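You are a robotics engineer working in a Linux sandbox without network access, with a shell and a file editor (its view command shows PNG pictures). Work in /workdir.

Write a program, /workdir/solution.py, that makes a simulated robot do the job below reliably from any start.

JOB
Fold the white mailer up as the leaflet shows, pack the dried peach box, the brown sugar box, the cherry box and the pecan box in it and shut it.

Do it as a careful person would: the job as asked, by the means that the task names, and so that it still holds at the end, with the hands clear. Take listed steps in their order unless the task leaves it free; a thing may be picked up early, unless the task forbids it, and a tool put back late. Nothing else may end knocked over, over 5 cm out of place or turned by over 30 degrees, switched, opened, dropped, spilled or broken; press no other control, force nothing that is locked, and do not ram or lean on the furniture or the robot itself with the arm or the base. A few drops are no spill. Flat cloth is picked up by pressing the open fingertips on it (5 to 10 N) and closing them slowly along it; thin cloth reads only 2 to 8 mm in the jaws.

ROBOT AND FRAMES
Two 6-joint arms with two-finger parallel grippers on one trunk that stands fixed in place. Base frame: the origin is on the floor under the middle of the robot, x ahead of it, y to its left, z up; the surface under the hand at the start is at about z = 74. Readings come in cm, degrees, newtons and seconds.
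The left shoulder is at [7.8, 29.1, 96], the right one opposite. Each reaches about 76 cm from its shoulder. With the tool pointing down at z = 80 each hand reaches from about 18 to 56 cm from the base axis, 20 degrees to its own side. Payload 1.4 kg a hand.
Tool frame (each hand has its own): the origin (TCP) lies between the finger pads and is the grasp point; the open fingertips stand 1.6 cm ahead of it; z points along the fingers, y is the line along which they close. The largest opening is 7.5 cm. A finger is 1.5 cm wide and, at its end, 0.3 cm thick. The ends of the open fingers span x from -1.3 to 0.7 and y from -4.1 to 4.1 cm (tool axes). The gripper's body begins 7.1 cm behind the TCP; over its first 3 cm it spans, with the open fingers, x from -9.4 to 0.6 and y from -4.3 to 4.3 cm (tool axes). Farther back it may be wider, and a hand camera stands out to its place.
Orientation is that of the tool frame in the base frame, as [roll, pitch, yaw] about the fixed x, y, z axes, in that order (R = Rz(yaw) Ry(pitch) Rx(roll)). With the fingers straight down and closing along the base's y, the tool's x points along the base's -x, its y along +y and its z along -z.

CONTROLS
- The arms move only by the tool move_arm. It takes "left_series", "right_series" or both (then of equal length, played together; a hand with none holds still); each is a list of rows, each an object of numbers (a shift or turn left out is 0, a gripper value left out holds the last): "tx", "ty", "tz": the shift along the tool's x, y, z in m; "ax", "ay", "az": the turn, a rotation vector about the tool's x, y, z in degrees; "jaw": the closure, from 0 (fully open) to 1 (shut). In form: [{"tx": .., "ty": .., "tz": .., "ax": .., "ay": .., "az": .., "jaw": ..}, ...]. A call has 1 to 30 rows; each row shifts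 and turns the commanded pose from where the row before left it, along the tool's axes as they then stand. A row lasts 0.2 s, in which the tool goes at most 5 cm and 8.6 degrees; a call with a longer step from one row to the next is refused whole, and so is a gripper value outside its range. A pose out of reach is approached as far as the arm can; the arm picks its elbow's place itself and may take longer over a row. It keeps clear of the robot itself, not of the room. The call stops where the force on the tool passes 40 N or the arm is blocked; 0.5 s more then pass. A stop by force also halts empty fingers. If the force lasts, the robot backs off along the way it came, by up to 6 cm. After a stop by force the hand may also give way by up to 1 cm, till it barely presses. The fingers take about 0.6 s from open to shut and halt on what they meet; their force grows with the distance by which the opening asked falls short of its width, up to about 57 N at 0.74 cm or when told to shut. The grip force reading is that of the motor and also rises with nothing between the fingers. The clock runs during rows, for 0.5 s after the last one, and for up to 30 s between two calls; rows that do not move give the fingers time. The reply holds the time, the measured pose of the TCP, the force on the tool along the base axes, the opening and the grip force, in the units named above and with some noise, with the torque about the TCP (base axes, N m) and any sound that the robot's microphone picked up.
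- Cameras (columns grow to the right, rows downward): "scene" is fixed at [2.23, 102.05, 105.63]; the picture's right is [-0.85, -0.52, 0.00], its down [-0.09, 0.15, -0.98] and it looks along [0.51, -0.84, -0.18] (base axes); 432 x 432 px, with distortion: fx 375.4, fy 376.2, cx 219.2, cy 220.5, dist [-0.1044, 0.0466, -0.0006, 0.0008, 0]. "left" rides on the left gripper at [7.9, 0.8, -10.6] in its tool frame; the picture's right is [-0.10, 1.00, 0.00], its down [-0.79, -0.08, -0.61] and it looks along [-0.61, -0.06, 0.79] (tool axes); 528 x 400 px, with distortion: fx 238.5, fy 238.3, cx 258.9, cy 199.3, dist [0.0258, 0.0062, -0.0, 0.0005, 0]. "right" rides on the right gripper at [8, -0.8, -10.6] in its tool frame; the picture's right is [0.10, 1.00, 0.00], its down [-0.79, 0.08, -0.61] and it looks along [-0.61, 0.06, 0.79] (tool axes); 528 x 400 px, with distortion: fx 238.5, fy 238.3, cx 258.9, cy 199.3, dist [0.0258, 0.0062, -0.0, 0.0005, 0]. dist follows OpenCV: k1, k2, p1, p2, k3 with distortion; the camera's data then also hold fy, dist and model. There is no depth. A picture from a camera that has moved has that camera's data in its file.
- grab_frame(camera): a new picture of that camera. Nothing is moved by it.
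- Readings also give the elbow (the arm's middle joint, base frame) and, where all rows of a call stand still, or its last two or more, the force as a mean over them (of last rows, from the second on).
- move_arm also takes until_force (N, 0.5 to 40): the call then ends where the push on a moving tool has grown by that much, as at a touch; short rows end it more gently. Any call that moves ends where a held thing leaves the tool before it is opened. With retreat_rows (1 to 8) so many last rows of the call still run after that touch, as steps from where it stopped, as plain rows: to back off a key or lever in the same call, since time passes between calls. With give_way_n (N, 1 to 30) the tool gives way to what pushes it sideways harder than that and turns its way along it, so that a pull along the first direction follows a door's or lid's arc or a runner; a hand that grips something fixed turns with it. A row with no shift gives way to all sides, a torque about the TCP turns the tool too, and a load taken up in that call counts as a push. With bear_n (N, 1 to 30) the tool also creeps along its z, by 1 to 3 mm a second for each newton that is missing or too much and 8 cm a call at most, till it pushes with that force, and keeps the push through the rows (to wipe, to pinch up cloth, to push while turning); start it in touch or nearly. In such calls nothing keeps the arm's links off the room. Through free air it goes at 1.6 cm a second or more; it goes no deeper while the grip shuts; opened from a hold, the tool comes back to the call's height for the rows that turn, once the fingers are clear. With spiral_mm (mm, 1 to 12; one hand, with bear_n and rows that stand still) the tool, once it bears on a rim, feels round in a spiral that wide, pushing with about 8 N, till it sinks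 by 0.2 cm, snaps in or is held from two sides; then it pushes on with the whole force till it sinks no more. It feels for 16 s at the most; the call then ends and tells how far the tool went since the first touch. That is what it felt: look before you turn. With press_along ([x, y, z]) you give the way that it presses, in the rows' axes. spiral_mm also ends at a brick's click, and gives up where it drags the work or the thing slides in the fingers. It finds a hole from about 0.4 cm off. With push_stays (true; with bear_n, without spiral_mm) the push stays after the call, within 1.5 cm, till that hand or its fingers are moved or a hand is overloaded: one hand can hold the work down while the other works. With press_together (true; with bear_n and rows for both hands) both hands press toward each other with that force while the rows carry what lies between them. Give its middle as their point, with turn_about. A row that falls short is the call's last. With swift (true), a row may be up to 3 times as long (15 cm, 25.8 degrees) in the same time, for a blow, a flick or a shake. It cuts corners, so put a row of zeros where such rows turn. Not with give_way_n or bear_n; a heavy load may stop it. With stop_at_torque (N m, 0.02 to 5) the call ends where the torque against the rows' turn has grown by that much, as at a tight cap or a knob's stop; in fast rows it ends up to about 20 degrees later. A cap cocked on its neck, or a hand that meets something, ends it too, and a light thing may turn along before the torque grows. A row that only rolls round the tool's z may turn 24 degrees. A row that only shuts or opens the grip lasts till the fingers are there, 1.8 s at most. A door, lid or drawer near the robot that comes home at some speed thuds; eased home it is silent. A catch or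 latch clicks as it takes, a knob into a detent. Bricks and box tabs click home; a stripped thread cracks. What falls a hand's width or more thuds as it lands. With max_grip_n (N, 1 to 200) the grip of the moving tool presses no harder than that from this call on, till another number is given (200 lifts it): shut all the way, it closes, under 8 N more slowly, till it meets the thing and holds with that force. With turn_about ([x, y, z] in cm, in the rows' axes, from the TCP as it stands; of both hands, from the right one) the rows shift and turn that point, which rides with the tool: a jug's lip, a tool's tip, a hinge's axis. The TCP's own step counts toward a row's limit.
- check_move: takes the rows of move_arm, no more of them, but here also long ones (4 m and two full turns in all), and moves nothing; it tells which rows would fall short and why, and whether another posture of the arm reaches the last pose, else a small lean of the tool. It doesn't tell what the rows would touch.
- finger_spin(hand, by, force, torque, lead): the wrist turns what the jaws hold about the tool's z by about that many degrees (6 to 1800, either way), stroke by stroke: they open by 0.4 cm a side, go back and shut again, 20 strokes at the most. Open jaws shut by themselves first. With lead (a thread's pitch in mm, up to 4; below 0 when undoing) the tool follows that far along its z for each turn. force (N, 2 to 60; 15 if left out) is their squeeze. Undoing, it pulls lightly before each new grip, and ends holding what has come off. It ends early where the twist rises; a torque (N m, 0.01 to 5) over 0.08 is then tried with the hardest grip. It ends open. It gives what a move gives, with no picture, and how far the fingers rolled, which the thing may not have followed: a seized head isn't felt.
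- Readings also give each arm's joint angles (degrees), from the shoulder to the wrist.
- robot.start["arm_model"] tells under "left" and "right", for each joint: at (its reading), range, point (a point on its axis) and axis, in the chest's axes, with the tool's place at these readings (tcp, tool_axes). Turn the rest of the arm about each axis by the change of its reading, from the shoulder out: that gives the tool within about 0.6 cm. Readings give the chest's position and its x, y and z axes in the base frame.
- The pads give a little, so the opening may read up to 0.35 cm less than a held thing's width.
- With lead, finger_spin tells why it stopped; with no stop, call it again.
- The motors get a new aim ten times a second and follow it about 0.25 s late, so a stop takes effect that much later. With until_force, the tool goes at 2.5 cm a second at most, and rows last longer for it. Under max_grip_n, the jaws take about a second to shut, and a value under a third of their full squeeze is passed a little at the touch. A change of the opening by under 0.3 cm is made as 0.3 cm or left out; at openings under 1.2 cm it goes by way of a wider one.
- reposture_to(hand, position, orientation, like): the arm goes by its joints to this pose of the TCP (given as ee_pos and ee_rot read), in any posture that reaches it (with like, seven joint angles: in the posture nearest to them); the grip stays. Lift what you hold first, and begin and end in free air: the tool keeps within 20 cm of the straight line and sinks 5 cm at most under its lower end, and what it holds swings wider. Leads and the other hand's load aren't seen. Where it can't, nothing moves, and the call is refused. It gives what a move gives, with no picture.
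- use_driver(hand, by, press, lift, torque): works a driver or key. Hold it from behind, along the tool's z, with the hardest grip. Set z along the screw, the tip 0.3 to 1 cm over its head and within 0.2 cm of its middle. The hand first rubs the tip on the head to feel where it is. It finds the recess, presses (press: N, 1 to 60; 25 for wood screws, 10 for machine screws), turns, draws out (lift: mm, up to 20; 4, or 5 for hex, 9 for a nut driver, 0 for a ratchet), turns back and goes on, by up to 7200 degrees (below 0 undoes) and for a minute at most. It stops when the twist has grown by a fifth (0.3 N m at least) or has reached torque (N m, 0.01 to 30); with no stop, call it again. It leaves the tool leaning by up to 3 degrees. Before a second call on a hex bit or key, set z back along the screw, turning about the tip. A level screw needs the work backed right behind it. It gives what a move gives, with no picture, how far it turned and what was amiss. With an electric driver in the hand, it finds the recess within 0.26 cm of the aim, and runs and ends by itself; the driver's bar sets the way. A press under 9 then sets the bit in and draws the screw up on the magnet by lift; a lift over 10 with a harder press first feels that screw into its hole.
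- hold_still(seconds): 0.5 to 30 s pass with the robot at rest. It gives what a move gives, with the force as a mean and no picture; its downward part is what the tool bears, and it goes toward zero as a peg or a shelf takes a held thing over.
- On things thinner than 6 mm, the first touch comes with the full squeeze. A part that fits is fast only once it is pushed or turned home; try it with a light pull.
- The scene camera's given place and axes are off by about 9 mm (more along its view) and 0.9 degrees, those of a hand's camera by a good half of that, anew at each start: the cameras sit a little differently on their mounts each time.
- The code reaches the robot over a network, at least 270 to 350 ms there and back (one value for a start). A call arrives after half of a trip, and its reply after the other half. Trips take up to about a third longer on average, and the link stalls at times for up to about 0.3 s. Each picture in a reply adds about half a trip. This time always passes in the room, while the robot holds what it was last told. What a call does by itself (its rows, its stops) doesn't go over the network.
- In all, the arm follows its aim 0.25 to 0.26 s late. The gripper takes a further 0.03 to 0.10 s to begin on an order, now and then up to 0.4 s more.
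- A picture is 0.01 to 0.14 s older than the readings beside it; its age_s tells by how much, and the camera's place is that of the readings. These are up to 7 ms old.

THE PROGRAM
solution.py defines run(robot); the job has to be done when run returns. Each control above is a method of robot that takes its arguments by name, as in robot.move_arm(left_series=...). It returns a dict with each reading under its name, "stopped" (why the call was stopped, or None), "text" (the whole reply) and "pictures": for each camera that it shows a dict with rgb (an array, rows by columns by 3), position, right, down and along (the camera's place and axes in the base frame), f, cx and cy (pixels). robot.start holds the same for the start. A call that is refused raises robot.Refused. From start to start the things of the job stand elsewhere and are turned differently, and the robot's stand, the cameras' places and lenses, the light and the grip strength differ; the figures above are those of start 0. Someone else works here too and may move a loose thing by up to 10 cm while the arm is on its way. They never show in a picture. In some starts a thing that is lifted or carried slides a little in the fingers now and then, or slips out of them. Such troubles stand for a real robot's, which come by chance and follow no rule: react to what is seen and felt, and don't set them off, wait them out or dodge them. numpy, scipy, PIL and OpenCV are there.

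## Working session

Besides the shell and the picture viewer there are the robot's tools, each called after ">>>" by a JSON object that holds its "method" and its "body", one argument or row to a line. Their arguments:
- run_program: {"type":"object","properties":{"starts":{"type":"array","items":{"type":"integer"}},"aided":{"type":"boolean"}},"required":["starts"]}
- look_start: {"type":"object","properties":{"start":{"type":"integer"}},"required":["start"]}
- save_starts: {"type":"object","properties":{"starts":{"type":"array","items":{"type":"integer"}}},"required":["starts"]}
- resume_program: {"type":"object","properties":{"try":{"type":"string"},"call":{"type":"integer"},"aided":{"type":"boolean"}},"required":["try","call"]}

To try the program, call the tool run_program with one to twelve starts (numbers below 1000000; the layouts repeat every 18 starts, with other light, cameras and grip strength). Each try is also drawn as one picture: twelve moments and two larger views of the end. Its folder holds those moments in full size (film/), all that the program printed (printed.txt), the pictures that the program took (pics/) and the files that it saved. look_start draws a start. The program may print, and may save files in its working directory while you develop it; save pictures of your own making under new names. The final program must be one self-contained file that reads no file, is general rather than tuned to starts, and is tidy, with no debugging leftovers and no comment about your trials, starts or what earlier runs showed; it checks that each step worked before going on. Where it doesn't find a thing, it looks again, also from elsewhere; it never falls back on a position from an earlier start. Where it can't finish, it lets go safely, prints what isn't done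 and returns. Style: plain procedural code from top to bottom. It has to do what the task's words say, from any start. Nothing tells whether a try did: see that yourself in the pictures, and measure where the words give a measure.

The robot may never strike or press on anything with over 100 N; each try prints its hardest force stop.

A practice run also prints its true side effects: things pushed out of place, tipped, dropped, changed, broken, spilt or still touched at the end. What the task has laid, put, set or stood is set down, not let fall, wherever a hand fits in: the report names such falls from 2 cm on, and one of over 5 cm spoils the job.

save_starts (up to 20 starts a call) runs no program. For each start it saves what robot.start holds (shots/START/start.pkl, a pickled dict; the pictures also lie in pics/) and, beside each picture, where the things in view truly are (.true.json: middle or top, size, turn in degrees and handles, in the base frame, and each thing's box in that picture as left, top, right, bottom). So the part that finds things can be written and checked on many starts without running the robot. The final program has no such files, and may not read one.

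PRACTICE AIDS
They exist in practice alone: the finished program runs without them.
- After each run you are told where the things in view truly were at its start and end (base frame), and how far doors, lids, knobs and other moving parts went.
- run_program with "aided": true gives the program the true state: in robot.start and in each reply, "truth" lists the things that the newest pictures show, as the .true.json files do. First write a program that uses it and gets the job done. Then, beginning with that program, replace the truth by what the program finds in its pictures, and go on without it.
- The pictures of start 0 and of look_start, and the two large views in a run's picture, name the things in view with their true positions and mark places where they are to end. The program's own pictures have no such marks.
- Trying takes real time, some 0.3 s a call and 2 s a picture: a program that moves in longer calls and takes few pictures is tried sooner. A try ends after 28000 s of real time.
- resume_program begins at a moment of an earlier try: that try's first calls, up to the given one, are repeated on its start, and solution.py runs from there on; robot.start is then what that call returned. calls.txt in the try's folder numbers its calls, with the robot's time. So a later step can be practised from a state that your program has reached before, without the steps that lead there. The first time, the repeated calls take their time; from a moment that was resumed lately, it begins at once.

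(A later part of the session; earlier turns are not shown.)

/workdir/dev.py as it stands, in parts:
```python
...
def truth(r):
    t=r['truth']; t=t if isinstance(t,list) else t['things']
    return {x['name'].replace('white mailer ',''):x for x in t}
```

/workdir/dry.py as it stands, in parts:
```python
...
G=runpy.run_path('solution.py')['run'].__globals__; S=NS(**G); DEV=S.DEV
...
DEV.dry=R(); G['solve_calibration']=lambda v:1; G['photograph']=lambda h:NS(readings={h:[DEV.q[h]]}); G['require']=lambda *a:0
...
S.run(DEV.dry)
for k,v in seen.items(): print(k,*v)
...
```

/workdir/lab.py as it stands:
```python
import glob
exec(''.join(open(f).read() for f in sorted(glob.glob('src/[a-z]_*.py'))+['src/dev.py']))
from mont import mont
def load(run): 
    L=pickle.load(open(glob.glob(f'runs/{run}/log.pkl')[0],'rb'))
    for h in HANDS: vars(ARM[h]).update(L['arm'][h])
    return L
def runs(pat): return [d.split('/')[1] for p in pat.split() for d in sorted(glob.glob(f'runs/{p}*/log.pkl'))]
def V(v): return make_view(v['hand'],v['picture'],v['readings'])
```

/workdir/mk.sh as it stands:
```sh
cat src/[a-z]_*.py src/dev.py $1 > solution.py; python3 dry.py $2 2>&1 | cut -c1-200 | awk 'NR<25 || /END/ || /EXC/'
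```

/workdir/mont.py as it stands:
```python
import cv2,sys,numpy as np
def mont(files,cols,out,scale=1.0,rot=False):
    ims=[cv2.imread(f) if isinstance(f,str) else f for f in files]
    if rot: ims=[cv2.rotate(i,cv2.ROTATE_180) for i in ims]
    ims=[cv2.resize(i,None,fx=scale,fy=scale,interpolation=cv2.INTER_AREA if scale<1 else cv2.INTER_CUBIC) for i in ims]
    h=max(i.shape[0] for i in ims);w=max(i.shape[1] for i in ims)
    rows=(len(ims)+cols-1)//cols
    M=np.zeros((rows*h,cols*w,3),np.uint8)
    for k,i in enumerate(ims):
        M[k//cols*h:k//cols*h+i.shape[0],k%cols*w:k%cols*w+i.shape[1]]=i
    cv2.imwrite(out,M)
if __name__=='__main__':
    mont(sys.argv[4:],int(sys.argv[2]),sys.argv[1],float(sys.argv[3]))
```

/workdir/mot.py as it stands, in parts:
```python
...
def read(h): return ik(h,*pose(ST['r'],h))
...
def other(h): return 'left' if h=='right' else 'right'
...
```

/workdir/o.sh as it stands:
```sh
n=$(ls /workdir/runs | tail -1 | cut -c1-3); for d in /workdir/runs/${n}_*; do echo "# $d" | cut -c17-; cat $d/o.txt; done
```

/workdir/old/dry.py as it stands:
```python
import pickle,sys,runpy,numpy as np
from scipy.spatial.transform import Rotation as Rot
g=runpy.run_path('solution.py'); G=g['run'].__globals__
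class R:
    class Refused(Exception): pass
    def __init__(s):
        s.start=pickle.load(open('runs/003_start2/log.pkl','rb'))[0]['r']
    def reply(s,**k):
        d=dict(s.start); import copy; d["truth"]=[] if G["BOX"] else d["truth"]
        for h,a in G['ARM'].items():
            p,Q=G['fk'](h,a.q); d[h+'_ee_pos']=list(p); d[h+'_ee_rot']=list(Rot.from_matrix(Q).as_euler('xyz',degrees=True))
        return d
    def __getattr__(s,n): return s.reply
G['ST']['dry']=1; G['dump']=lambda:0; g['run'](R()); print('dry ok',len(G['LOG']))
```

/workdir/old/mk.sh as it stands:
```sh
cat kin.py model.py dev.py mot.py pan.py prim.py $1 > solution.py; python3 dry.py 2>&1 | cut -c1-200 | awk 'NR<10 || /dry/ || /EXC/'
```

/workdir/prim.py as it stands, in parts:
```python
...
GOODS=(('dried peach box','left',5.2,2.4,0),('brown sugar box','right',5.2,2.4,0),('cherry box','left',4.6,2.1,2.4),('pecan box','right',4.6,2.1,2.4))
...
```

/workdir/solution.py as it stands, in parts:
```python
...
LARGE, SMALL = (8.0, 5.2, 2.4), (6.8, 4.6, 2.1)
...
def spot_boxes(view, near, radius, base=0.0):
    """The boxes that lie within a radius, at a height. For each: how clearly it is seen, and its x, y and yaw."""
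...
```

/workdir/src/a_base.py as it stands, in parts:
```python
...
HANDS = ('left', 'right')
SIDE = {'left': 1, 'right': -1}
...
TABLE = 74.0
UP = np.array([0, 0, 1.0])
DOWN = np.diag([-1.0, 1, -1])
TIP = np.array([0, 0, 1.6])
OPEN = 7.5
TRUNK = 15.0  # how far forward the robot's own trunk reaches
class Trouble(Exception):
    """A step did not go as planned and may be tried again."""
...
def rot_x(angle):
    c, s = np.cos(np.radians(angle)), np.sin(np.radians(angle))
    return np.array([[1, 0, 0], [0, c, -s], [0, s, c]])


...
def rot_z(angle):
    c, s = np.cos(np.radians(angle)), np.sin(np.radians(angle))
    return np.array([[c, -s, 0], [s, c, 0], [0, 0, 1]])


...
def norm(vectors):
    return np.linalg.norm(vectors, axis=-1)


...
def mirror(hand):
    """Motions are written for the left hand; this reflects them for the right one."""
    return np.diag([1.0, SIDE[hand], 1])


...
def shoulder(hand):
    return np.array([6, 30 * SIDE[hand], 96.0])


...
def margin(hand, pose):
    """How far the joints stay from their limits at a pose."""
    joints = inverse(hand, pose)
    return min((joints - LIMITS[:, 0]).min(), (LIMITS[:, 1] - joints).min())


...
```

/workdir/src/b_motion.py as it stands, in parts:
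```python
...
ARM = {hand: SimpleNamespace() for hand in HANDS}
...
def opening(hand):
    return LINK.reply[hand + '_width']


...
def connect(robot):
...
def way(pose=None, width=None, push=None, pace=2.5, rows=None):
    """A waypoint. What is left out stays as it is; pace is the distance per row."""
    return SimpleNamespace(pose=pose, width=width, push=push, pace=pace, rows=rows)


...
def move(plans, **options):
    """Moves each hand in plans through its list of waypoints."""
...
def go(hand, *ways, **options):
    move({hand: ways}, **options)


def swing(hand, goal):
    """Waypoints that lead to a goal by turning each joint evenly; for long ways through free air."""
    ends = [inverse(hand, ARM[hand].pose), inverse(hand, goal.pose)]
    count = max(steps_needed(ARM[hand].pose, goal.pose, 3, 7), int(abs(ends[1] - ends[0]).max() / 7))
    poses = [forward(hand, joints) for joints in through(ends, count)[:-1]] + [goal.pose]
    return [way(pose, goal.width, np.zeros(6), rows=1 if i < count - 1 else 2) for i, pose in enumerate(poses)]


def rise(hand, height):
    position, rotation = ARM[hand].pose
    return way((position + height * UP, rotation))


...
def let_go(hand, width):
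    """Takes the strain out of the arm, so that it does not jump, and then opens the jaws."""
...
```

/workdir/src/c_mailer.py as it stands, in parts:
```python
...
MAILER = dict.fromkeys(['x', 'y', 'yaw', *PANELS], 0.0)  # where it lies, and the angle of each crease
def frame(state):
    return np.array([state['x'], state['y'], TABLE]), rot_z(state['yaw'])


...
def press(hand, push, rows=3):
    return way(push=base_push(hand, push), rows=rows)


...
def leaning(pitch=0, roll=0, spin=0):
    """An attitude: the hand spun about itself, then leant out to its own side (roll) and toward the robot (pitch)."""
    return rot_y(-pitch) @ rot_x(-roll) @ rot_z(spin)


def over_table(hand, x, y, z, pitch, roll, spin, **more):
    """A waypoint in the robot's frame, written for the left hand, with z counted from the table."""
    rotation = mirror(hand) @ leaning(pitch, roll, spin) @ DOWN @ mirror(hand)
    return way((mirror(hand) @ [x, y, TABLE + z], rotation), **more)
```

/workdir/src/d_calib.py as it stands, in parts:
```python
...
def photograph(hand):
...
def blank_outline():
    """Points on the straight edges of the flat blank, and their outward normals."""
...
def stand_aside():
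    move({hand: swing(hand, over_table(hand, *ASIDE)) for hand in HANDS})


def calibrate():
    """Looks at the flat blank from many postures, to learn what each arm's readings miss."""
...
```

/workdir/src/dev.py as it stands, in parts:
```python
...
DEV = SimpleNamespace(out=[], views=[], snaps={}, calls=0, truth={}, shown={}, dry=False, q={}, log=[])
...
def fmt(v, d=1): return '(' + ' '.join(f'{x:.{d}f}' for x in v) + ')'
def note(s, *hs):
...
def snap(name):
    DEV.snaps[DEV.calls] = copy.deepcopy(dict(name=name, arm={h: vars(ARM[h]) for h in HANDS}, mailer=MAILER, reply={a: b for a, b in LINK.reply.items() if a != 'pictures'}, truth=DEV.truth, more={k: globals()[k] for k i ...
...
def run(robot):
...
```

View /workdir/v/a.png

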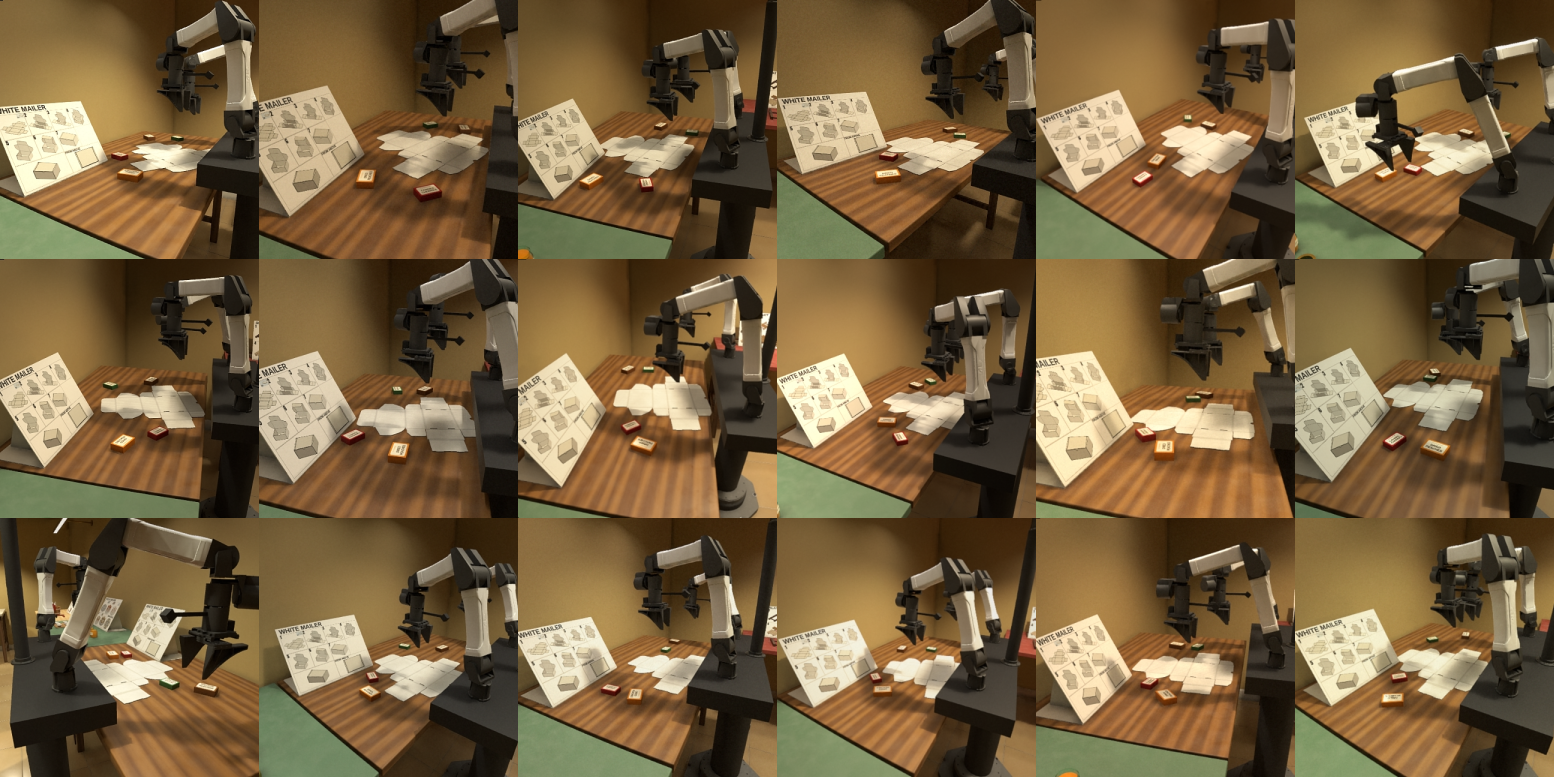

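```bash
cd /workdir && cat > src/f_handling.py <<'E'
# ---------------------------------------------------------------- handling the boxes

PLACES = {}  # x, y and yaw of each box that was seen on the table
SURVEY_POSES = [(42, 42, 26, 5, 0, -90), (46, 18, 26, 15, 0, -90), (42, 30, 24, 25, 0, 0), (38, 42, 20, 10, 0, 0),
                (34, 30, 22, 0, -15, -60), (44, 16, 22, 35, 0, 0), (30, 18, 24, 0, 0, -90)]
GRIP_HEIGHT, GRIP_FORCE = .9, 15
PACKING_PITCH = {LARGE: 20, SMALL: 2}  # so that the hand fits into the mailer


def require(condition, complaint):
    if not condition:
        raise Trouble(complaint)


def survey(names):
    """Looks over the table from one pose after another, until the named boxes are seen clearly."""
    scores = dict.fromkeys(names, 0)
    for pose in SURVEY_POSES:
        move({hand: swing(hand, over_table(hand, *pose, width=0)) for hand in HANDS})
        for hand in HANDS:
            for name, (score, place) in spot_boxes(photograph(hand), (47, 27 * SIDE[hand]), 34).items():
                if score > scores.get(name, np.inf):
                    scores[name], PLACES[name] = score, place
        if min(scores.values()) > .72:
            return
    require(min(scores.values()) > 0, f'the {min(scores, key=scores.get)} is not to be seen')


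def hand_for(name):
    return 'left' if PLACES[name][1] > 0 else 'right'


def grip_pose(place, pitch, lift=0.0):
    rotation = rot_z(place[2]) @ leaning(pitch) @ DOWN
    return np.array([*place[:2], TABLE + GRIP_HEIGHT + lift]) - rotation @ TIP, rotation


def choose_grip(hand, place, pitches):
    """The first pitch, with the better of the two yaws, at which a hand reaches a box well. None if there is none."""
    def ease(yaw):
        poses = [grip_pose([*place[:2], yaw], pitch, lift) for lift in (0, 10)]
        corners = poses[0][0] + np.array([(11, 0, -13), (-9.4, 4.3, -8), (-9.4, -4.3, -8)]) @ poses[0][1].T
        return min(*(margin(hand, pose) for pose in poses), 10 * (corners[:, 0].min() - TRUNK - 2))

    for pitch in pitches:
        yaw = max(place[2], place[2] + 180, key=ease)
        if ease(yaw) > 9:
            return yaw, pitch
    return None


def look_at_box(hand, name):
    """Looks from the hand's present pose, and if need be from beside it. Returns how far the box is from where it was."""
    position, rotation = ARM[hand].pose
    for lean in (0, 14, -14):
        go(hand, way((position + rotation @ [0, .15 * lean, -.2 * abs(lean)], rotation @ rot_x(lean))), way(rows=1))
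        score, place = spot_boxes(photograph(hand), PLACES[name], 13).get(name, (0, None))
        note(f'see {name[:6]} {score:.2f}' + (fmt((place - np.array(DEV.truth.get(name, [0] * 5))[[0, 1, 3]] + 90) % 180 - 90) if score else ''))  #D
        if score > .5:
            moved, PLACES[name] = norm(place[:2] - PLACES[name][:2]), place
            return moved
    raise Trouble(f'the {name} is not where it was')


def pull_closer(hand, name):
    """Hooks the shut fingers over a box that lies too far off, and draws it toward the shoulder."""
    def hook(beyond, height, **more):
        outward = rot_z(np.degrees(np.arctan2(*(PLACES[name][:2] - shoulder(hand)[:2])[::-1])))
        rotation = outward @ mirror(hand) @ leaning(48, 0, -90) @ DOWN @ mirror(hand)
        extent = abs(outward[:, 0] @ rot_z(PLACES[name][2])) @ GOODS[name][0] / 2
        return way(([*PLACES[name][:2], TABLE + height] + outward[:, 0] * (extent + beyond) - rotation @ TIP, rotation), **more)

    go(hand, *swing(hand, hook(-12, 10, width=0)))
    look_at_box(hand, name)
    go(hand, hook(2.5, 4), hook(2.5, 1, pace=1), hook(-12, 1, pace=1), hook(-11, 5), hook(-20, 12))
    PLACES[name] = np.array([*hook(-15, 0).pose[0][:2], PLACES[name][2]])
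    look_at_box(hand, name)


def pick_up(name, pitches):
    """Grips a box across its width. Returns the hand and the pitch that it took."""
    for _ in range(5):
        hand = hand_for(name)
        grip = choose_grip(hand, PLACES[name], pitches)
        if grip is None:
            require(norm(PLACES[name][:2] - shoulder(hand)[:2]) > 40, f'the {name} lies too close to be gripped')
            pull_closer(hand, name)
            continue
        yaw, pitch = grip
        go(hand, *swing(hand, way(grip_pose([*PLACES[name][:2], yaw], pitch, 7), OPEN)))
        if look_at_box(hand, name) < 3:
            break
    else:
        raise Trouble(f'the {name} cannot be reached')
    place = [*PLACES[name][:2], yaw + (PLACES[name][2] - yaw + 90) % 180 - 90]
    go(hand, way(grip_pose(place, pitch, 3), GOODS[name][0][1] + 2, rows=3), way(grip_pose(place, pitch), pace=.7),
       way(width=0, rows=6), max_grip_n=GRIP_FORCE)
    carry(hand, name, rise(hand, 1.5))
    return hand, pitch


def carry(hand, name, *ways):
    go(hand, *ways)
    require(abs(opening(hand) + .1 - GOODS[name][0][1]) < .45, f'the {name} is not in the hand')


def set_down(hand, name, pose):
    """Lowers a box until it bears on what is under it, and lets go."""
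    carry(hand, name, way((pose[0] + 1.5 * UP, pose[1]), pace=1.5))
    go(hand, way(pose, pace=.4), press(hand, -2 * UP))
    let_go(hand, GOODS[name][0][1] + .7)
    go(hand, rise(hand, 10), max_grip_n=200)


def is_parked(name):
    x, y, _ = place = PLACES[name]
    return abs(y) > 36.5 and x < 53 and choose_grip(hand_for(name), place, [PACKING_PITCH[GOODS[name][0]]]) is not None


def parking_place(name):
    """A free place beside the room that the folding takes."""
    def crowding(place):
        boxes = min(norm(place[:2] - other[:2]) for each, other in PLACES.items() if each != name)
        card = norm(place[:2] - outline[:, :2]).min()
        return 10 * max(11 - boxes, 0) + 10 * max(6 - card, 0) + abs(place[1]) + .2 * abs(place[0] - 41)

    origin, axes = frame(MAILER)
    outline = origin + blank_outline()[0] @ axes.T
    nearest = 35 if GOODS[name][0] == LARGE else 31
    return min((np.array([x, y * SIDE[hand_for(name)], 0]) for x in range(nearest, 50) for y in range(39, 45)), key=crowding)


def park(name):
    goal = parking_place(name)
    hand, pitch = pick_up(name, (2, 20, 32) if PLACES[name][0] < 52 else (20, 32))
    goal[2] = 0 if choose_grip(hand, goal, [pitch]) else -60 * SIDE[hand]
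    carry(hand, name, rise(hand, 2.5))
    carry(hand, name, *swing(hand, way(grip_pose(goal, pitch, 4))))
    PLACES[name] = goal
    set_down(hand, name, grip_pose(goal, pitch))
    look_at_box(hand, name)


E
sed -i 's/^OPEN = 7.5/OPEN = 7.5\nTRUNK = 15.0  # how far forward the robot'"'"'s own trunk reaches/' src/a_base.py
cat > x1.py <<'E'
def main(robot):
    connect(robot)
    try: calibrate()
    except Trouble as e: note(str(e))
    note('blank ' + fmt([MAILER[k] for k in ('x', 'y', 'yaw')]))
    snap('calibrated')
    survey(GOODS)
    for name in sorted(GOODS, key=lambda n: PLACES[n][0]):
        if not is_parked(name): park(name); note('parked ' + fmt(PLACES[name]))
    stand_aside()
    snap('parked')
E
python3 - <<'E'
s=open('dry.py').read()
s=s.replace("S.run(DEV.dry)","""FAKE={'dried peach box':(56,38,74),'cherry box':(35,34,117),'brown sugar box':(49,-24,74),'pecan box':(69,-11,154)}
G['spot_boxes']=lambda v,near,r,base=0:{n:(1,np.array(G['PLACES'].get(n,p),float)) for n,p in FAKE.items()}
S.MAILER.update(x=35,y=3,yaw=10)
S.run(DEV.dry)""")
open('dry.py','w').write(s)
E
sh mk.sh x1.py
```

```text
FAR park:899>pick_up:854 -65.6 [ 65.56 -11.65  91.46]
FAR park:899>pick_up:855>look_at_box:820 -65.6 [ 65.56 -11.65  91.46]
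FAR park:899>pick_up:860 -65.4 [ 65.36 -12.05  90.13]
FAR park:899>pick_up:862>carry:867 -64.8 [ 64.78 -13.33  87.04]
FAR park:901>carry:867 -64.8 [ 64.78 -13.33  89.54]
FAR park:902>carry:867 -64.4 [ 64.4  -15.29  89.36]
FAR park:899>pick_up:851>pull_closer:837 -61.8 [ 61.76 -13.81  84.22]
FAR park:899>pick_up:851>pull_closer:838>look_at_box:820 -61.8 [ 61.76 -13.81  84.22]
FAR park:899>pick_up:851>pull_closer:839 -75.6 [75.64 -9.62 75.22]
REACH park:899>pick_up:851>pull_closer:839 -4.2 right [ 21.  94.  18.  22.  93. -87.]
END real 2 cpu 2 74
```

```bash
cd /workdir && python3 - <<'E'
s=open('src/f_handling.py').read()
a=s.index("    def hook("); b=s.index("def pick_up")
s=s[:a]+'''    def hook(beyond, height, **more):
        x, y, yaw = PLACES[name]
        outward = rot_z(np.degrees(np.arctan2(y - shoulder(hand)[1], x - shoulder(hand)[0])))
        rotation = outward @ mirror(hand) @ leaning(52, 0, -90) @ DOWN @ mirror(hand)
        edge = .5 / max(abs(outward[:, 0] @ rot_z(yaw)) / GOODS[name][0])
        point = [x, y, TABLE + height] + outward[:, 0] * (edge + beyond)
        return way((point - rotation @ [-1, 0, 1.6], rotation), **more)

    go(hand, *swing(hand, hook(-14, 10, width=0)))
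    look_at_box(hand, name)
    go(hand, hook(2, 4), hook(2, 1, pace=1), hook(-13, 1, pace=1), hook(-12, 5), hook(-24, 11))
    PLACES[name][:2] += (hook(-13, 0).pose[0] - hook(2, 0).pose[0])[:2]
    look_at_box(hand, name)


'''+s[b:]
open('src/f_handling.py','w').write(s)
E
sh mk.sh x1.py
```

```text
FAR park:901>pick_up:856 -63.6 [63.59 42.17 91.46]
FAR park:901>pick_up:857>look_at_box:820 -63.6 [63.59 42.17 91.46]
FAR park:901>pick_up:862 -63.4 [63.45 42.21 84.46]
FAR park:901>pick_up:864>carry:869 -62.0 [ 62.03 -14.15  87.04]
FAR park:903>carry:869 -62.0 [ 62.03 -14.15  89.54]
FAR park:904>carry:869 -61.8 [61.81 42.65 89.3 ]
FAR park:901>pick_up:853>pull_closer:839 -59.5 [ 59.48 -15.54  84.24]
FAR park:901>pick_up:853>pull_closer:840>look_at_box:820 -59.5 [ 59.48 -15.54  84.24]
FAR park:901>pick_up:853>pull_closer:841 -74.8 [ 74.8  -10.92  78.24]
END real 2 cpu 2 74
```

>>> {"method": "run_program", "body": {
  "starts": [6,15,2,11],
  "aided": true
}}

```text
start 6: the program ran to its end; ended at 215 s after 102 calls; force stops 0; side effects: none; picture: runs/078_start6/film.png
truly, at the start (base frame, cm): white mailer middle [34.9, 3.4, 74.1], turned -72.0 degrees; dried peach box middle [46.0, 46.1, 75.2], turned 73.0 degrees; white mailer inside top [35.3, 3.6, 74.3], turned -72.0 degrees; brown sugar box middle [49.0, -23.8, 75.2], turned -106.0 degrees; cherry box middle [35.4, 35.2, 75.0], turned -123.0 degrees; pecan box middle [68.8, -11.3, 75.0], turned -26.0 degrees; white mailer right front ear middle [29.5, -11.2, 74.1], turned to -0.0 degrees (shut 90.0, open 0.0); white mailer right outer wall middle [39.0, -9.4, 74.1], turned to -0.0 degrees (shut 90.0, open 0.0); white mailer right wall top middle [40.3, -13.2, 74.1], turned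 to 0.0 degrees (shut 90.0, open 0.0); white mailer front wall middle [25.6, 0.4, 74.1], turned to 0.0 degrees (shut 90.0, open 0.0); white mailer right inner wall middle [41.5, -17.0, 74.1], turned to 0.0 degrees (shut 90.0, open 0.0); white mailer right back ear middle [47.9, -5.3, 74.1], turned to 0.0 degrees (shut 90.0, open 0.0); white mailer left outer wall middle [30.8, 16.3, 74.1], turned to 0.0 degrees (shut 90.0, open 0.0); white mailer left wall top middle [29.6, 20.1, 74.1], turned to 0.0 degrees (shut 90.0, open 0.0); white mailer back wall middle [44.3, 6.4, 74.1], turned to -0.0 degrees (shut 90.0, open 0.0); white mailer left inner wall middle [28.4, 23.8, 74.1], turned to 0.0 degrees (shut 90.0, open 0.0)
truly, at the end (base frame, cm): white mailer middle [34.9, 3.4, 74.1], turned -72.0 degrees; dried peach box middle [46.0, 46.1, 75.2], turned 73.0 degrees; white mailer inside top [35.3, 3.6, 74.3], turned -72.0 degrees; brown sugar box middle [40.5, -39.2, 75.2], turned 180.0 degrees; cherry box middle [37.3, 38.7, 75.0], turned 179.0 degrees; pecan box middle [30.2, -44.1, 75.0], turned 60.0 degrees; white mailer left inner wall middle [28.4, 23.8, 74.1], turned to 0.0 degrees (shut 90.0, open 0.0); white mailer left wall top middle [29.6, 20.1, 74.1], turned to 0.0 degrees (shut 90.0, open 0.0); white mailer left outer wall middle [30.8, 16.3, 74.1], turned to 0.0 degrees (shut 90.0, open 0.0); white mailer left back ear middle [40.4, 18.1, 74.1], turned to 0.0 degrees (shut 90.0, open 0.0); white mailer right inner wall middle [41.5, -17.0, 74.1], turned to 0.0 degrees (shut 90.0, open 0.0); white mailer left lid wing middle [49.9, 20.3, 74.1], turned to 0.0 degrees (shut 90.0, open 0.0); white mailer left front ear middle [22.0, 12.1, 74.1], turned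 to -0.0 degrees (shut 90.0, open 0.0); white mailer right wall top middle [40.3, -13.2, 74.1], turned to 0.0 degrees (shut 90.0, open 0.0); white mailer right front ear middle [29.5, -11.2, 74.1], turned to -0.0 degrees (shut 90.0, open 0.0); white mailer right outer wall middle [39.0, -9.4, 74.1], turned to -0.0 degrees (shut 90.0, open 0.0)
truly, parts that move: white mailer right front ear turns from 90 (shut) to 0 (open) degrees: -0 at the start, -0 to -0 on the way, -0 at the end; white mailer right outer wall turns from 90 (shut) to 0 (open) degrees: -0 at the start, -0 to -0 on the way, -0 at the end; white mailer right wall top turns from 90 (shut) to 0 (open) degrees: 0 at the start, 0 to 0 on the way, 0 at the end; white mailer front wall turns from 90 (shut) to 0 (open) degrees: 0 at the start, 0 to 0 on the way, 0 at the end; white mailer right inner wall turns from 90 (shut) to 0 (open) degrees: 0 at the start, 0 to 0 on the way, 0 at the end; white mailer right back ear turns from 90 (shut) to 0 (open) degrees: 0 at the start, 0 to 0 on the way, 0 at the end; white mailer left outer wall turns from 90 (shut) to 0 (open) degrees: 0 at the start, 0 to 0 on the way, 0 at the end; white mailer left wall top turns from 90 (shut) to 0 (open) degrees: 0 at the start, 0 to 0 on the way, 0 at the end

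start 15: the program ran to its end; ended at 218 s after 105 calls; force stops 0; side effects: none; picture: runs/078_start15/film.png
truly, at the start (base frame, cm): white mailer middle [27.2, 4.2, 74.1], turned -75.0 degrees; dried peach box middle [43.4, 36.2, 75.2], turned 34.0 degrees; white mailer inside top [27.6, 4.3, 74.3], turned -75.0 degrees; brown sugar box middle [64.0, -14.3, 75.2], turned 101.0 degrees; cherry box middle [53.9, 28.2, 75.0], turned 144.0 degrees; pecan box middle [45.7, -24.2, 75.0], turned -177.0 degrees; white mailer left back ear middle [33.3, 18.6, 74.1], turned to 0.0 degrees (shut 90.0, open 0.0); white mailer left lid wing middle [42.9, 20.4, 74.1], turned to 0.0 degrees (shut 90.0, open 0.0); white mailer back wall middle [36.7, 6.8, 74.1], turned to -0.0 degrees (shut 90.0, open 0.0); white mailer left outer wall middle [23.6, 17.2, 74.1], turned to 0.0 degrees (shut 90.0, open 0.0); white mailer lid middle [46.0, 9.4, 74.1], turned to -0.0 degrees (shut 90.0, open 0.0); white mailer left wall top middle [22.6, 21.1, 74.1], turned to 0.0 degrees (shut 90.0, open 0.0); white mailer left inner wall middle [21.5, 24.9, 74.1], turned to 0.0 degrees (shut 90.0, open 0.0); white mailer tuck flap middle [54.9, 11.8, 74.1], turned to -0.0 degrees (shut 90.0, open 0.0); white mailer right back ear middle [39.8, -5.0, 74.1], turned to 0.0 degrees (shut 90.0, open 0.0); white mailer right lid wing middle [49.0, -1.6, 74.1], turned to 0.0 degrees (shut 90.0, open 0.0)
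truly, at the end (base frame, cm): white mailer middle [27.2, 4.2, 74.1], turned -75.0 degrees; dried peach box middle [41.4, 39.0, 75.2], turned 0.0 degrees; white mailer inside top [27.6, 4.3, 74.3], turned -75.0 degrees; brown sugar box middle [73.3, -11.9, 75.2], turned 95.0 degrees; cherry box middle [31.1, 43.4, 75.0], turned 120.0 degrees; pecan box middle [41.1, -38.8, 75.0], turned -179.0 degrees; white mailer right inner wall middle [32.9, -16.4, 74.1], turned to 0.0 degrees (shut 90.0, open 0.0); white mailer right wall top middle [31.9, -12.6, 74.1], turned to 0.0 degrees (shut 90.0, open 0.0); white mailer right outer wall middle [30.8, -8.8, 74.1], turned to -0.0 degrees (shut 90.0, open 0.0); white mailer right back ear middle [39.8, -5.0, 74.1], turned to 0.0 degrees (shut 90.0, open 0.0); white mailer left inner wall middle [21.5, 24.9, 74.1], turned to 0.0 degrees (shut 90.0, open 0.0); white mailer right lid wing middle [49.0, -1.6, 74.1], turned to 0.0 degrees (shut 90.0, open 0.0); white mailer right front ear middle [21.2, -10.2, 74.1], turned to -0.0 degrees (shut 90.0, open 0.0); white mailer left wall top middle [22.6, 21.1, 74.1], turned to 0.0 degrees (shut 90.0, open 0.0); white mailer left back ear middle [33.3, 18.6, 74.1], turned to 0.0 degrees (shut 90.0, open 0.0); white mailer left lid wing middle [42.9, 20.4, 74.1], turned to 0.0 degrees (shut 90.0, open 0.0)
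truly, parts that move: white mailer left back ear turns from 90 (shut) to 0 (open) degrees: 0 at the start, 0 to 0 on the way, 0 at the end; white mailer left lid wing turns from 90 (shut) to 0 (open) degrees: 0 at the start, 0 to 0 on the way, 0 at the end; white mailer back wall turns from 90 (shut) to 0 (open) degrees: -0 at the start, -0 to -0 on the way, -0 at the end; white mailer left outer wall turns from 90 (shut) to 0 (open) degrees: 0 at the start, 0 to 0 on the way, 0 at the end; white mailer lid turns from 90 (shut) to 0 (open) degrees: -0 at the start, -0 to -0 on the way, -0 at the end; white mailer left wall top turns from 90 (shut) to 0 (open) degrees: 0 at the start, 0 to 0 on the way, 0 at the end; white mailer left inner wall turns from 90 (shut) to 0 (open) degrees: 0 at the start, 0 to 0 on the way, 0 at the end; white mailer tuck flap turns from 90 (shut) to 0 (open) degrees: -0 at the start, -0 to -0 on the way, -0 at the end

start 2: the program ran to its end; ended at 133 s after 64 calls; force stops 0; side effects: none; picture: runs/078_start2/film.png
truly, at the start (base frame, cm): white mailer middle [39.0, 1.5, 74.1], turned -98.0 degrees; dried peach box middle [56.1, 38.4, 75.2], turned -106.0 degrees; white mailer inside top [39.4, 1.5, 74.3], turned -98.0 degrees; brown sugar box middle [49.1, -33.2, 75.2], turned 78.0 degrees; cherry box middle [35.1, 34.0, 75.0], turned 117.0 degrees; pecan box middle [29.1, -28.4, 75.0], turned 1.0 degrees; white mailer left front ear middle [31.1, 15.0, 74.1], turned to -0.0 degrees (shut 90.0, open 0.0); white mailer right front ear middle [27.8, -9.3, 74.1], turned to -0.0 degrees (shut 90.0, open 0.0); white mailer left outer wall middle [40.9, 14.9, 74.1], turned to 0.0 degrees (shut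 90.0, open 0.0); white mailer left wall top middle [41.4, 18.8, 74.1], turned to 0.0 degrees (shut 90.0, open 0.0); white mailer front wall middle [29.4, 2.8, 74.1], turned to 0.0 degrees (shut 90.0, open 0.0); white mailer left inner wall middle [41.9, 22.7, 74.1], turned to 0.0 degrees (shut 90.0, open 0.0); white mailer right outer wall middle [37.2, -11.9, 74.1], turned to -0.0 degrees (shut 90.0, open 0.0); white mailer right wall top middle [36.7, -15.8, 74.1], turned to 0.0 degrees (shut 90.0, open 0.0); white mailer right inner wall middle [36.2, -19.7, 74.1], turned to 0.0 degrees (shut 90.0, open 0.0); white mailer left back ear middle [50.3, 12.4, 74.1], turned to 0.0 degrees (shut 90.0, open 0.0)
truly, at the end (base frame, cm): white mailer middle [39.0, 1.5, 74.1], turned -98.0 degrees; dried peach box middle [56.1, 38.4, 75.2], turned -106.0 degrees; white mailer inside top [39.4, 1.5, 74.3], turned -98.0 degrees; brown sugar box middle [49.1, -33.2, 75.2], turned 78.0 degrees; cherry box middle [35.1, 34.0, 75.0], turned 117.0 degrees; pecan box middle [29.1, -28.4, 75.0], turned 1.0 degrees; white mailer left front ear middle [31.1, 15.0, 74.1], turned to -0.0 degrees (shut 90.0, open 0.0); white mailer right inner wall middle [36.2, -19.7, 74.1], turned to 0.0 degrees (shut 90.0, open 0.0); white mailer right wall top middle [36.7, -15.8, 74.1], turned to 0.0 degrees (shut 90.0, open 0.0); white mailer right outer wall middle [37.2, -11.9, 74.1], turned to -0.0 degrees (shut 90.0, open 0.0); white mailer right front ear middle [27.8, -9.3, 74.1], turned to -0.0 degrees (shut 90.0, open 0.0); white mailer left outer wall middle [40.9, 14.9, 74.1], turned to 0.0 degrees (shut 90.0, open 0.0); white mailer left wall top middle [41.4, 18.8, 74.1], turned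 to 0.0 degrees (shut 90.0, open 0.0); white mailer left inner wall middle [41.9, 22.7, 74.1], turned to 0.0 degrees (shut 90.0, open 0.0); white mailer front wall middle [29.4, 2.8, 74.1], turned to 0.0 degrees (shut 90.0, open 0.0); white mailer right back ear middle [47.0, -11.9, 74.1], turned to 0.0 degrees (shut 90.0, open 0.0)
truly, parts that move: white mailer left front ear turns from 90 (shut) to 0 (open) degrees: -0 at the start, -0 to -0 on the way, -0 at the end; white mailer right front ear turns from 90 (shut) to 0 (open) degrees: -0 at the start, -0 to -0 on the way, -0 at the end; white mailer left outer wall turns from 90 (shut) to 0 (open) degrees: 0 at the start, 0 to 0 on the way, 0 at the end; white mailer left wall top turns from 90 (shut) to 0 (open) degrees: 0 at the start, 0 to 0 on the way, 0 at the end; white mailer front wall turns from 90 (shut) to 0 (open) degrees: 0 at the start, 0 to 0 on the way, 0 at the end; white mailer left inner wall turns from 90 (shut) to 0 (open) degrees: 0 at the start, 0 to 0 on the way, 0 at the end; white mailer right outer wall turns from 90 (shut) to 0 (open) degrees: -0 at the start, -0 to -0 on the way, -0 at the end; white mailer right wall top turns from 90 (shut) to 0 (open) degrees: 0 at the start, 0 to 0 on the way, 0 at the end

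start 11: the program ran to its end; ended at 178 s after 88 calls; force stops 0; side effects: none; picture: runs/078_start11/film.png
truly, at the start (base frame, cm): white mailer middle [37.9, -6.5, 74.1], turned -96.0 degrees; dried peach box middle [35.8, 30.9, 75.2], turned 167.0 degrees; white mailer inside top [38.3, -6.5, 74.3], turned -96.0 degrees; brown sugar box middle [53.1, -36.9, 75.2], turned -61.0 degrees; cherry box middle [50.0, 30.1, 75.0], turned -112.0 degrees; pecan box middle [53.4, -27.7, 75.0], turned -7.0 degrees; white mailer right outer wall middle [36.6, -19.9, 74.1], turned to -0.0 degrees (shut 90.0, open 0.0); white mailer right wall top middle [36.2, -23.9, 74.1], turned to 0.0 degrees (shut 90.0, open 0.0); white mailer right front ear middle [27.1, -17.8, 74.1], turned to -0.0 degrees (shut 90.0, open 0.0); white mailer right inner wall middle [35.8, -27.8, 74.1], turned to 0.0 degrees (shut 90.0, open 0.0); white mailer right back ear middle [46.3, -19.6, 74.1], turned to 0.0 degrees (shut 90.0, open 0.0); white mailer front wall middle [28.1, -5.5, 74.1], turned to 0.0 degrees (shut 90.0, open 0.0); white mailer back wall middle [47.6, -7.5, 74.1], turned to -0.0 degrees (shut 90.0, open 0.0); white mailer left front ear middle [29.4, 6.6, 74.1], turned to -0.0 degrees (shut 90.0, open 0.0); white mailer right lid wing middle [56.1, -19.8, 74.1], turned to 0.0 degrees (shut 90.0, open 0.0); white mailer left outer wall middle [39.2, 6.9, 74.1], turned to 0.0 degrees (shut 90.0, open 0.0)
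truly, at the end (base frame, cm): white mailer middle [37.9, -6.5, 74.1], turned -96.0 degrees; dried peach box middle [41.8, 39.1, 75.2], turned 179.0 degrees; white mailer inside top [38.3, -6.5, 74.3], turned -96.0 degrees; brown sugar box middle [53.1, -36.9, 75.2], turned -61.0 degrees; cherry box middle [31.1, 43.8, 75.0], turned 180.0 degrees; pecan box middle [40.8, -38.9, 75.0], turned 1.0 degrees; white mailer right inner wall middle [35.8, -27.8, 74.1], turned to 0.0 degrees (shut 90.0, open 0.0); white mailer right wall top middle [36.2, -23.9, 74.1], turned to 0.0 degrees (shut 90.0, open 0.0); white mailer right outer wall middle [36.6, -19.9, 74.1], turned to -0.0 degrees (shut 90.0, open 0.0); white mailer right front ear middle [27.1, -17.8, 74.1], turned to -0.0 degrees (shut 90.0, open 0.0); white mailer right back ear middle [46.3, -19.6, 74.1], turned to 0.0 degrees (shut 90.0, open 0.0); white mailer left inner wall middle [40.0, 14.8, 74.1], turned to 0.0 degrees (shut 90.0, open 0.0); white mailer left wall top middle [39.6, 10.9, 74.1], turned to 0.0 degrees (shut 90.0, open 0.0); white mailer right lid wing middle [56.1, -19.8, 74.1], turned to 0.0 degrees (shut 90.0, open 0.0); white mailer left front ear middle [29.4, 6.6, 74.1], turned to -0.0 degrees (shut 90.0, open 0.0); white mailer left outer wall middle [39.2, 6.9, 74.1], turned to 0.0 degrees (shut 90.0, open 0.0)
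truly, parts that move: white mailer right outer wall turns from 90 (shut) to 0 (open) degrees: -0 at the start, -0 to -0 on the way, -0 at the end; white mailer right wall top turns from 90 (shut) to 0 (open) degrees: 0 at the start, 0 to 0 on the way, 0 at the end; white mailer right front ear turns from 90 (shut) to 0 (open) degrees: -0 at the start, -0 to -0 on the way, -0 at the end; white mailer right inner wall turns from 90 (shut) to 0 (open) degrees: 0 at the start, 0 to 0 on the way, 0 at the end; white mailer right back ear turns from 90 (shut) to 0 (open) degrees: 0 at the start, 0 to 0 on the way, 0 at the end; white mailer front wall turns from 90 (shut) to 0 (open) degrees: 0 at the start, 0 to 0 on the way, 0 at the end; white mailer back wall turns from 90 (shut) to 0 (open) degrees: -0 at the start, -0 to -0 on the way, -0 at the end; white mailer left front ear turns from 90 (shut) to 0 (open) degrees: -0 at the start, -0 to -0 on the way, -0 at the end
```

```bash
cd /workdir && sh o.sh
```

```text
078_start11
43 cal 133/0.2 185/0.2 205/0.2 177/0.2 92/0.3 148/0.2 104/0.2 153/0.2 100/0.2 111/0.3 164/0.1 124/0.2 134/0.1 159/0.2 142/0.3 137/0.1 120/0.2 163/0.2 135/0.3 140/0.2 tips 1.0 x 2.1 M(37.9 -6.5 0.0 -5.7) 
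43 cal 128/0.3 184/0.2 198/0.2 173/0.2 101/0.3 148/0.2 104/0.1 151/0.2 101/0.2 113/0.3 168/0.2 134/0.2 134/0.1 162/0.2 142/0.3 137/0.1 124/0.2 167/0.2 135/0.3 135/0.1 tips 1.0 x 2.1 
43 blank (37.5 -6.5 -5.6) 
43 == calibrated 
49 see dried  0.00 
51 see dried  1.31(-0.7 0.0 1.0) 
61 see dried  1.42(-0.6 0.1 1.0) 
61 parked (41.2 39.2 0.0) 
64 see cherry 1.52(-0.4 -0.1 0.0) 
74 see cherry 1.47(-0.5 0.0 0.0) 
74 parked (30.6 43.8 0.0) 
77 see pecan  1.20(-0.2 -0.0 -1.0) 
87 see pecan  1.14(-0.3 0.0 -1.0) 
87 parked (40.5 -38.9 0.0) 
88 == parked 
END real 152 cpu 11
078_start15
43 cal 120/0.3 109/0.2 121/0.2 145/0.2 89/0.4 116/0.2 103/0.2 119/0.2 104/0.3 111/0.3 137/0.2 165/0.2 190/0.4 163/0.3 93/0.4 103/0.2 77/0.4 117/0.2 98/0.4 84/0.2 tips 0.8 x 1.9 M(27.2 4.2 0.0 15.7) 
43 cal 128/0.3 114/0.2 125/0.2 148/0.2 92/0.3 116/0.2 106/0.2 130/0.3 105/0.3 111/0.3 140/0.2 169/0.2 191/0.4 165/0.3 84/0.3 103/0.2 79/0.4 132/0.2 98/0.4 86/0.2 tips 0.8 x 1.9 
43 blank (27.1 4.3 15.4) 
43 == calibrated 
58 see dried  1.24(-0.5 -0.1 0.0) 
68 see dried  1.22(-0.5 0.0 0.0) 
68 parked (40.9 39.0 0.0) 
71 see pecan  1.18(-0.1 0.1 -1.0) 
81 see pecan  1.09(0.0 0.0 -1.0) 
81 parked (41.1 -38.8 0.0) 
84 see cherry 1.46(-0.5 0.2 0.0) 
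94 see cherry 1.04(-0.4 0.2 2.0) 
94 parked (30.7 43.6 122.0) 
97 see brown  1.38(-0.2 -0.1 -1.0) 
101 see brown  0.00 
103 see brown  0.00 
105 see brown  0.00 
EXC 105 Trouble('the brown sugar box is not where it was') main:977>park:901>pick_up:853>pull_closer:843>look_at_box:826
END real 184 cpu 16
078_start2
43 cal 138/0.2 165/0.1 163/0.3 187/0.3 144/0.3 117/0.3 129/0.3 139/0.1 112/0.3 105/0.4 99/0.2 150/0.4 162/0.2 162/0.4 125/0.4 169/0.2 112/0.4 149/0.2 120/0.3 120/0.2 tips 0.6 x 2.1 M(39.0 1.5 0.0 -8.0) 
43 cal 150/0.2 180/0.2 166/0.3 189/0.3 138/0.3 121/0.3 129/0.3 168/0.1 115/0.3 106/0.4 120/0.1 155/0.4 163/0.2 163/0.3 129/0.4 171/0.2 127/0.4 160/0.2 121/0.3 121/0.2 tips 0.6 x 2.0 
43 blank (38.3 1.4 -7.7) 
43 == calibrated 
EXC 64 Trouble('the pecan box lies too close to be gripped') main:977>park:901>pick_up:852>require:776
END real 118 cpu 18
078_start6
43 cal 170/0.2 122/0.3 132/0.2 144/0.4 137/0.3 135/0.2 126/0.2 161/0.4 122/0.5 130/0.3 174/0.2 193/0.1 201/0.4 186/0.2 96/0.3 30/0.6 130/0.4 156/0.2 111/0.2 115/0.2 tips 0.8 x 2.5 M(34.9 3.4 0.0 18.1) 
43 cal 156/0.3 119/0.3 129/0.2 141/0.4 139/0.3 132/0.2 125/0.3 159/0.4 120/0.5 128/0.3 168/0.2 195/0.1 213/0.4 190/0.3 101/0.4 144/0.2 133/0.4 156/0.2 112/0.3 118/0.2 tips 0.9 x 2.5 
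43 blank (35.0 3.7 18.2) 
43 == calibrated 
58 see cherry 1.28(-0.2 -0.0 1.0) 
68 see cherry 1.37(-0.1 0.2 1.0) 
68 parked (37.2 38.9 0.0) 
71 see brown  1.05(0.2 0.4 0.0) 
81 see brown  1.52(0.2 0.1 2.0) 
81 parked (40.7 -39.1 2.0) 
84 see pecan  1.09(0.1 0.2 0.0) 
88 see pecan  1.09(0.2 0.3 -1.0) 
91 see pecan  1.30(0.3 0.1 -1.0) 
101 see pecan  0.66(0.3 -0.0 -4.0) 
101 parked (30.5 -44.1 56.0) 
102 == parked 
END real 190 cpu 16
```

```bash
cd /workdir && cat > t8.py <<'E'
from lab import *
L=load('078_start15')
for c,n,r,t,a in L['log'][94:102]:
    print(c,n,r.get('t'),r.get('right_ee_pos'),r.get('right_joint angles'),a['right']['pose'][0],t.get('brown sugar box'),[l for l in r['text'].splitlines() if not l.startswith(('left','right','chest','t:'))][:2] if n!='grab_frame' else '')
vs=L['views'][-4:]+load('078_start11')['views'][-7:-5]
mont([np.asarray(v['picture']['rgb'])[...,::-1].copy() for v in vs],3,'v/a.png',.8)
E
python3 t8.py | cut -c1-330
```

```text
95 move_arm 199.7 [51.79, -18.6, 85.22] [20.6, 24.4, 0.0, 131.3, -27.2, 93.4, -87.1] [ 51.92 -18.72  84.99] (64.0, -14.3, 75.2, 101.0, 0) []
96 move_arm 201.1 [52.0, -18.49, 85.53] [20.6, 24.4, 0.0, 131.4, -28.2, 93.4, -88.0] [ 51.92 -18.72  84.99] (64.0, -14.3, 75.2, 101.0, 0) []
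97 grab_frame None None None [ 51.92 -18.72  84.99] (64.0, -14.3, 75.2, 101.0, 0) 
98 move_arm 208.9 [50.32, -18.89, 82.51] [20.9, 28.7, 0.0, 137.2, -39.2, 93.6, -87.4] [ 42.16 -21.27  85.99] (73.3, -11.9, 75.2, 95.0, 0) []
99 move_arm 210.7 [42.59, -20.98, 86.44] [22.7, 6.7, 0.0, 154.7, -34.2, 94.9, -86.2] [ 42.16 -21.27  85.99] (73.3, -11.9, 75.2, 95.0, 0) []
100 move_arm 212.0 [42.36, -21.06, 86.24] [22.8, 6.6, 0.0, 154.8, -33.7, 95.1, -86.1] [ 42.16 -21.27  85.99] (73.3, -11.9, 75.2, 95.0, 0) []
101 grab_frame None None None [ 42.16 -21.27  85.99] (73.3, -11.9, 75.2, 95.0, 0) 
102 move_arm 214.4 [38.3, -22.05, 85.49] [25.7, 17.4, 0.0, 171.8, -72.7, 98.7, -86.8] [ 38.78 -22.18  86.05] (73.3, -11.9, 75.2, 95.0, 0) []
```

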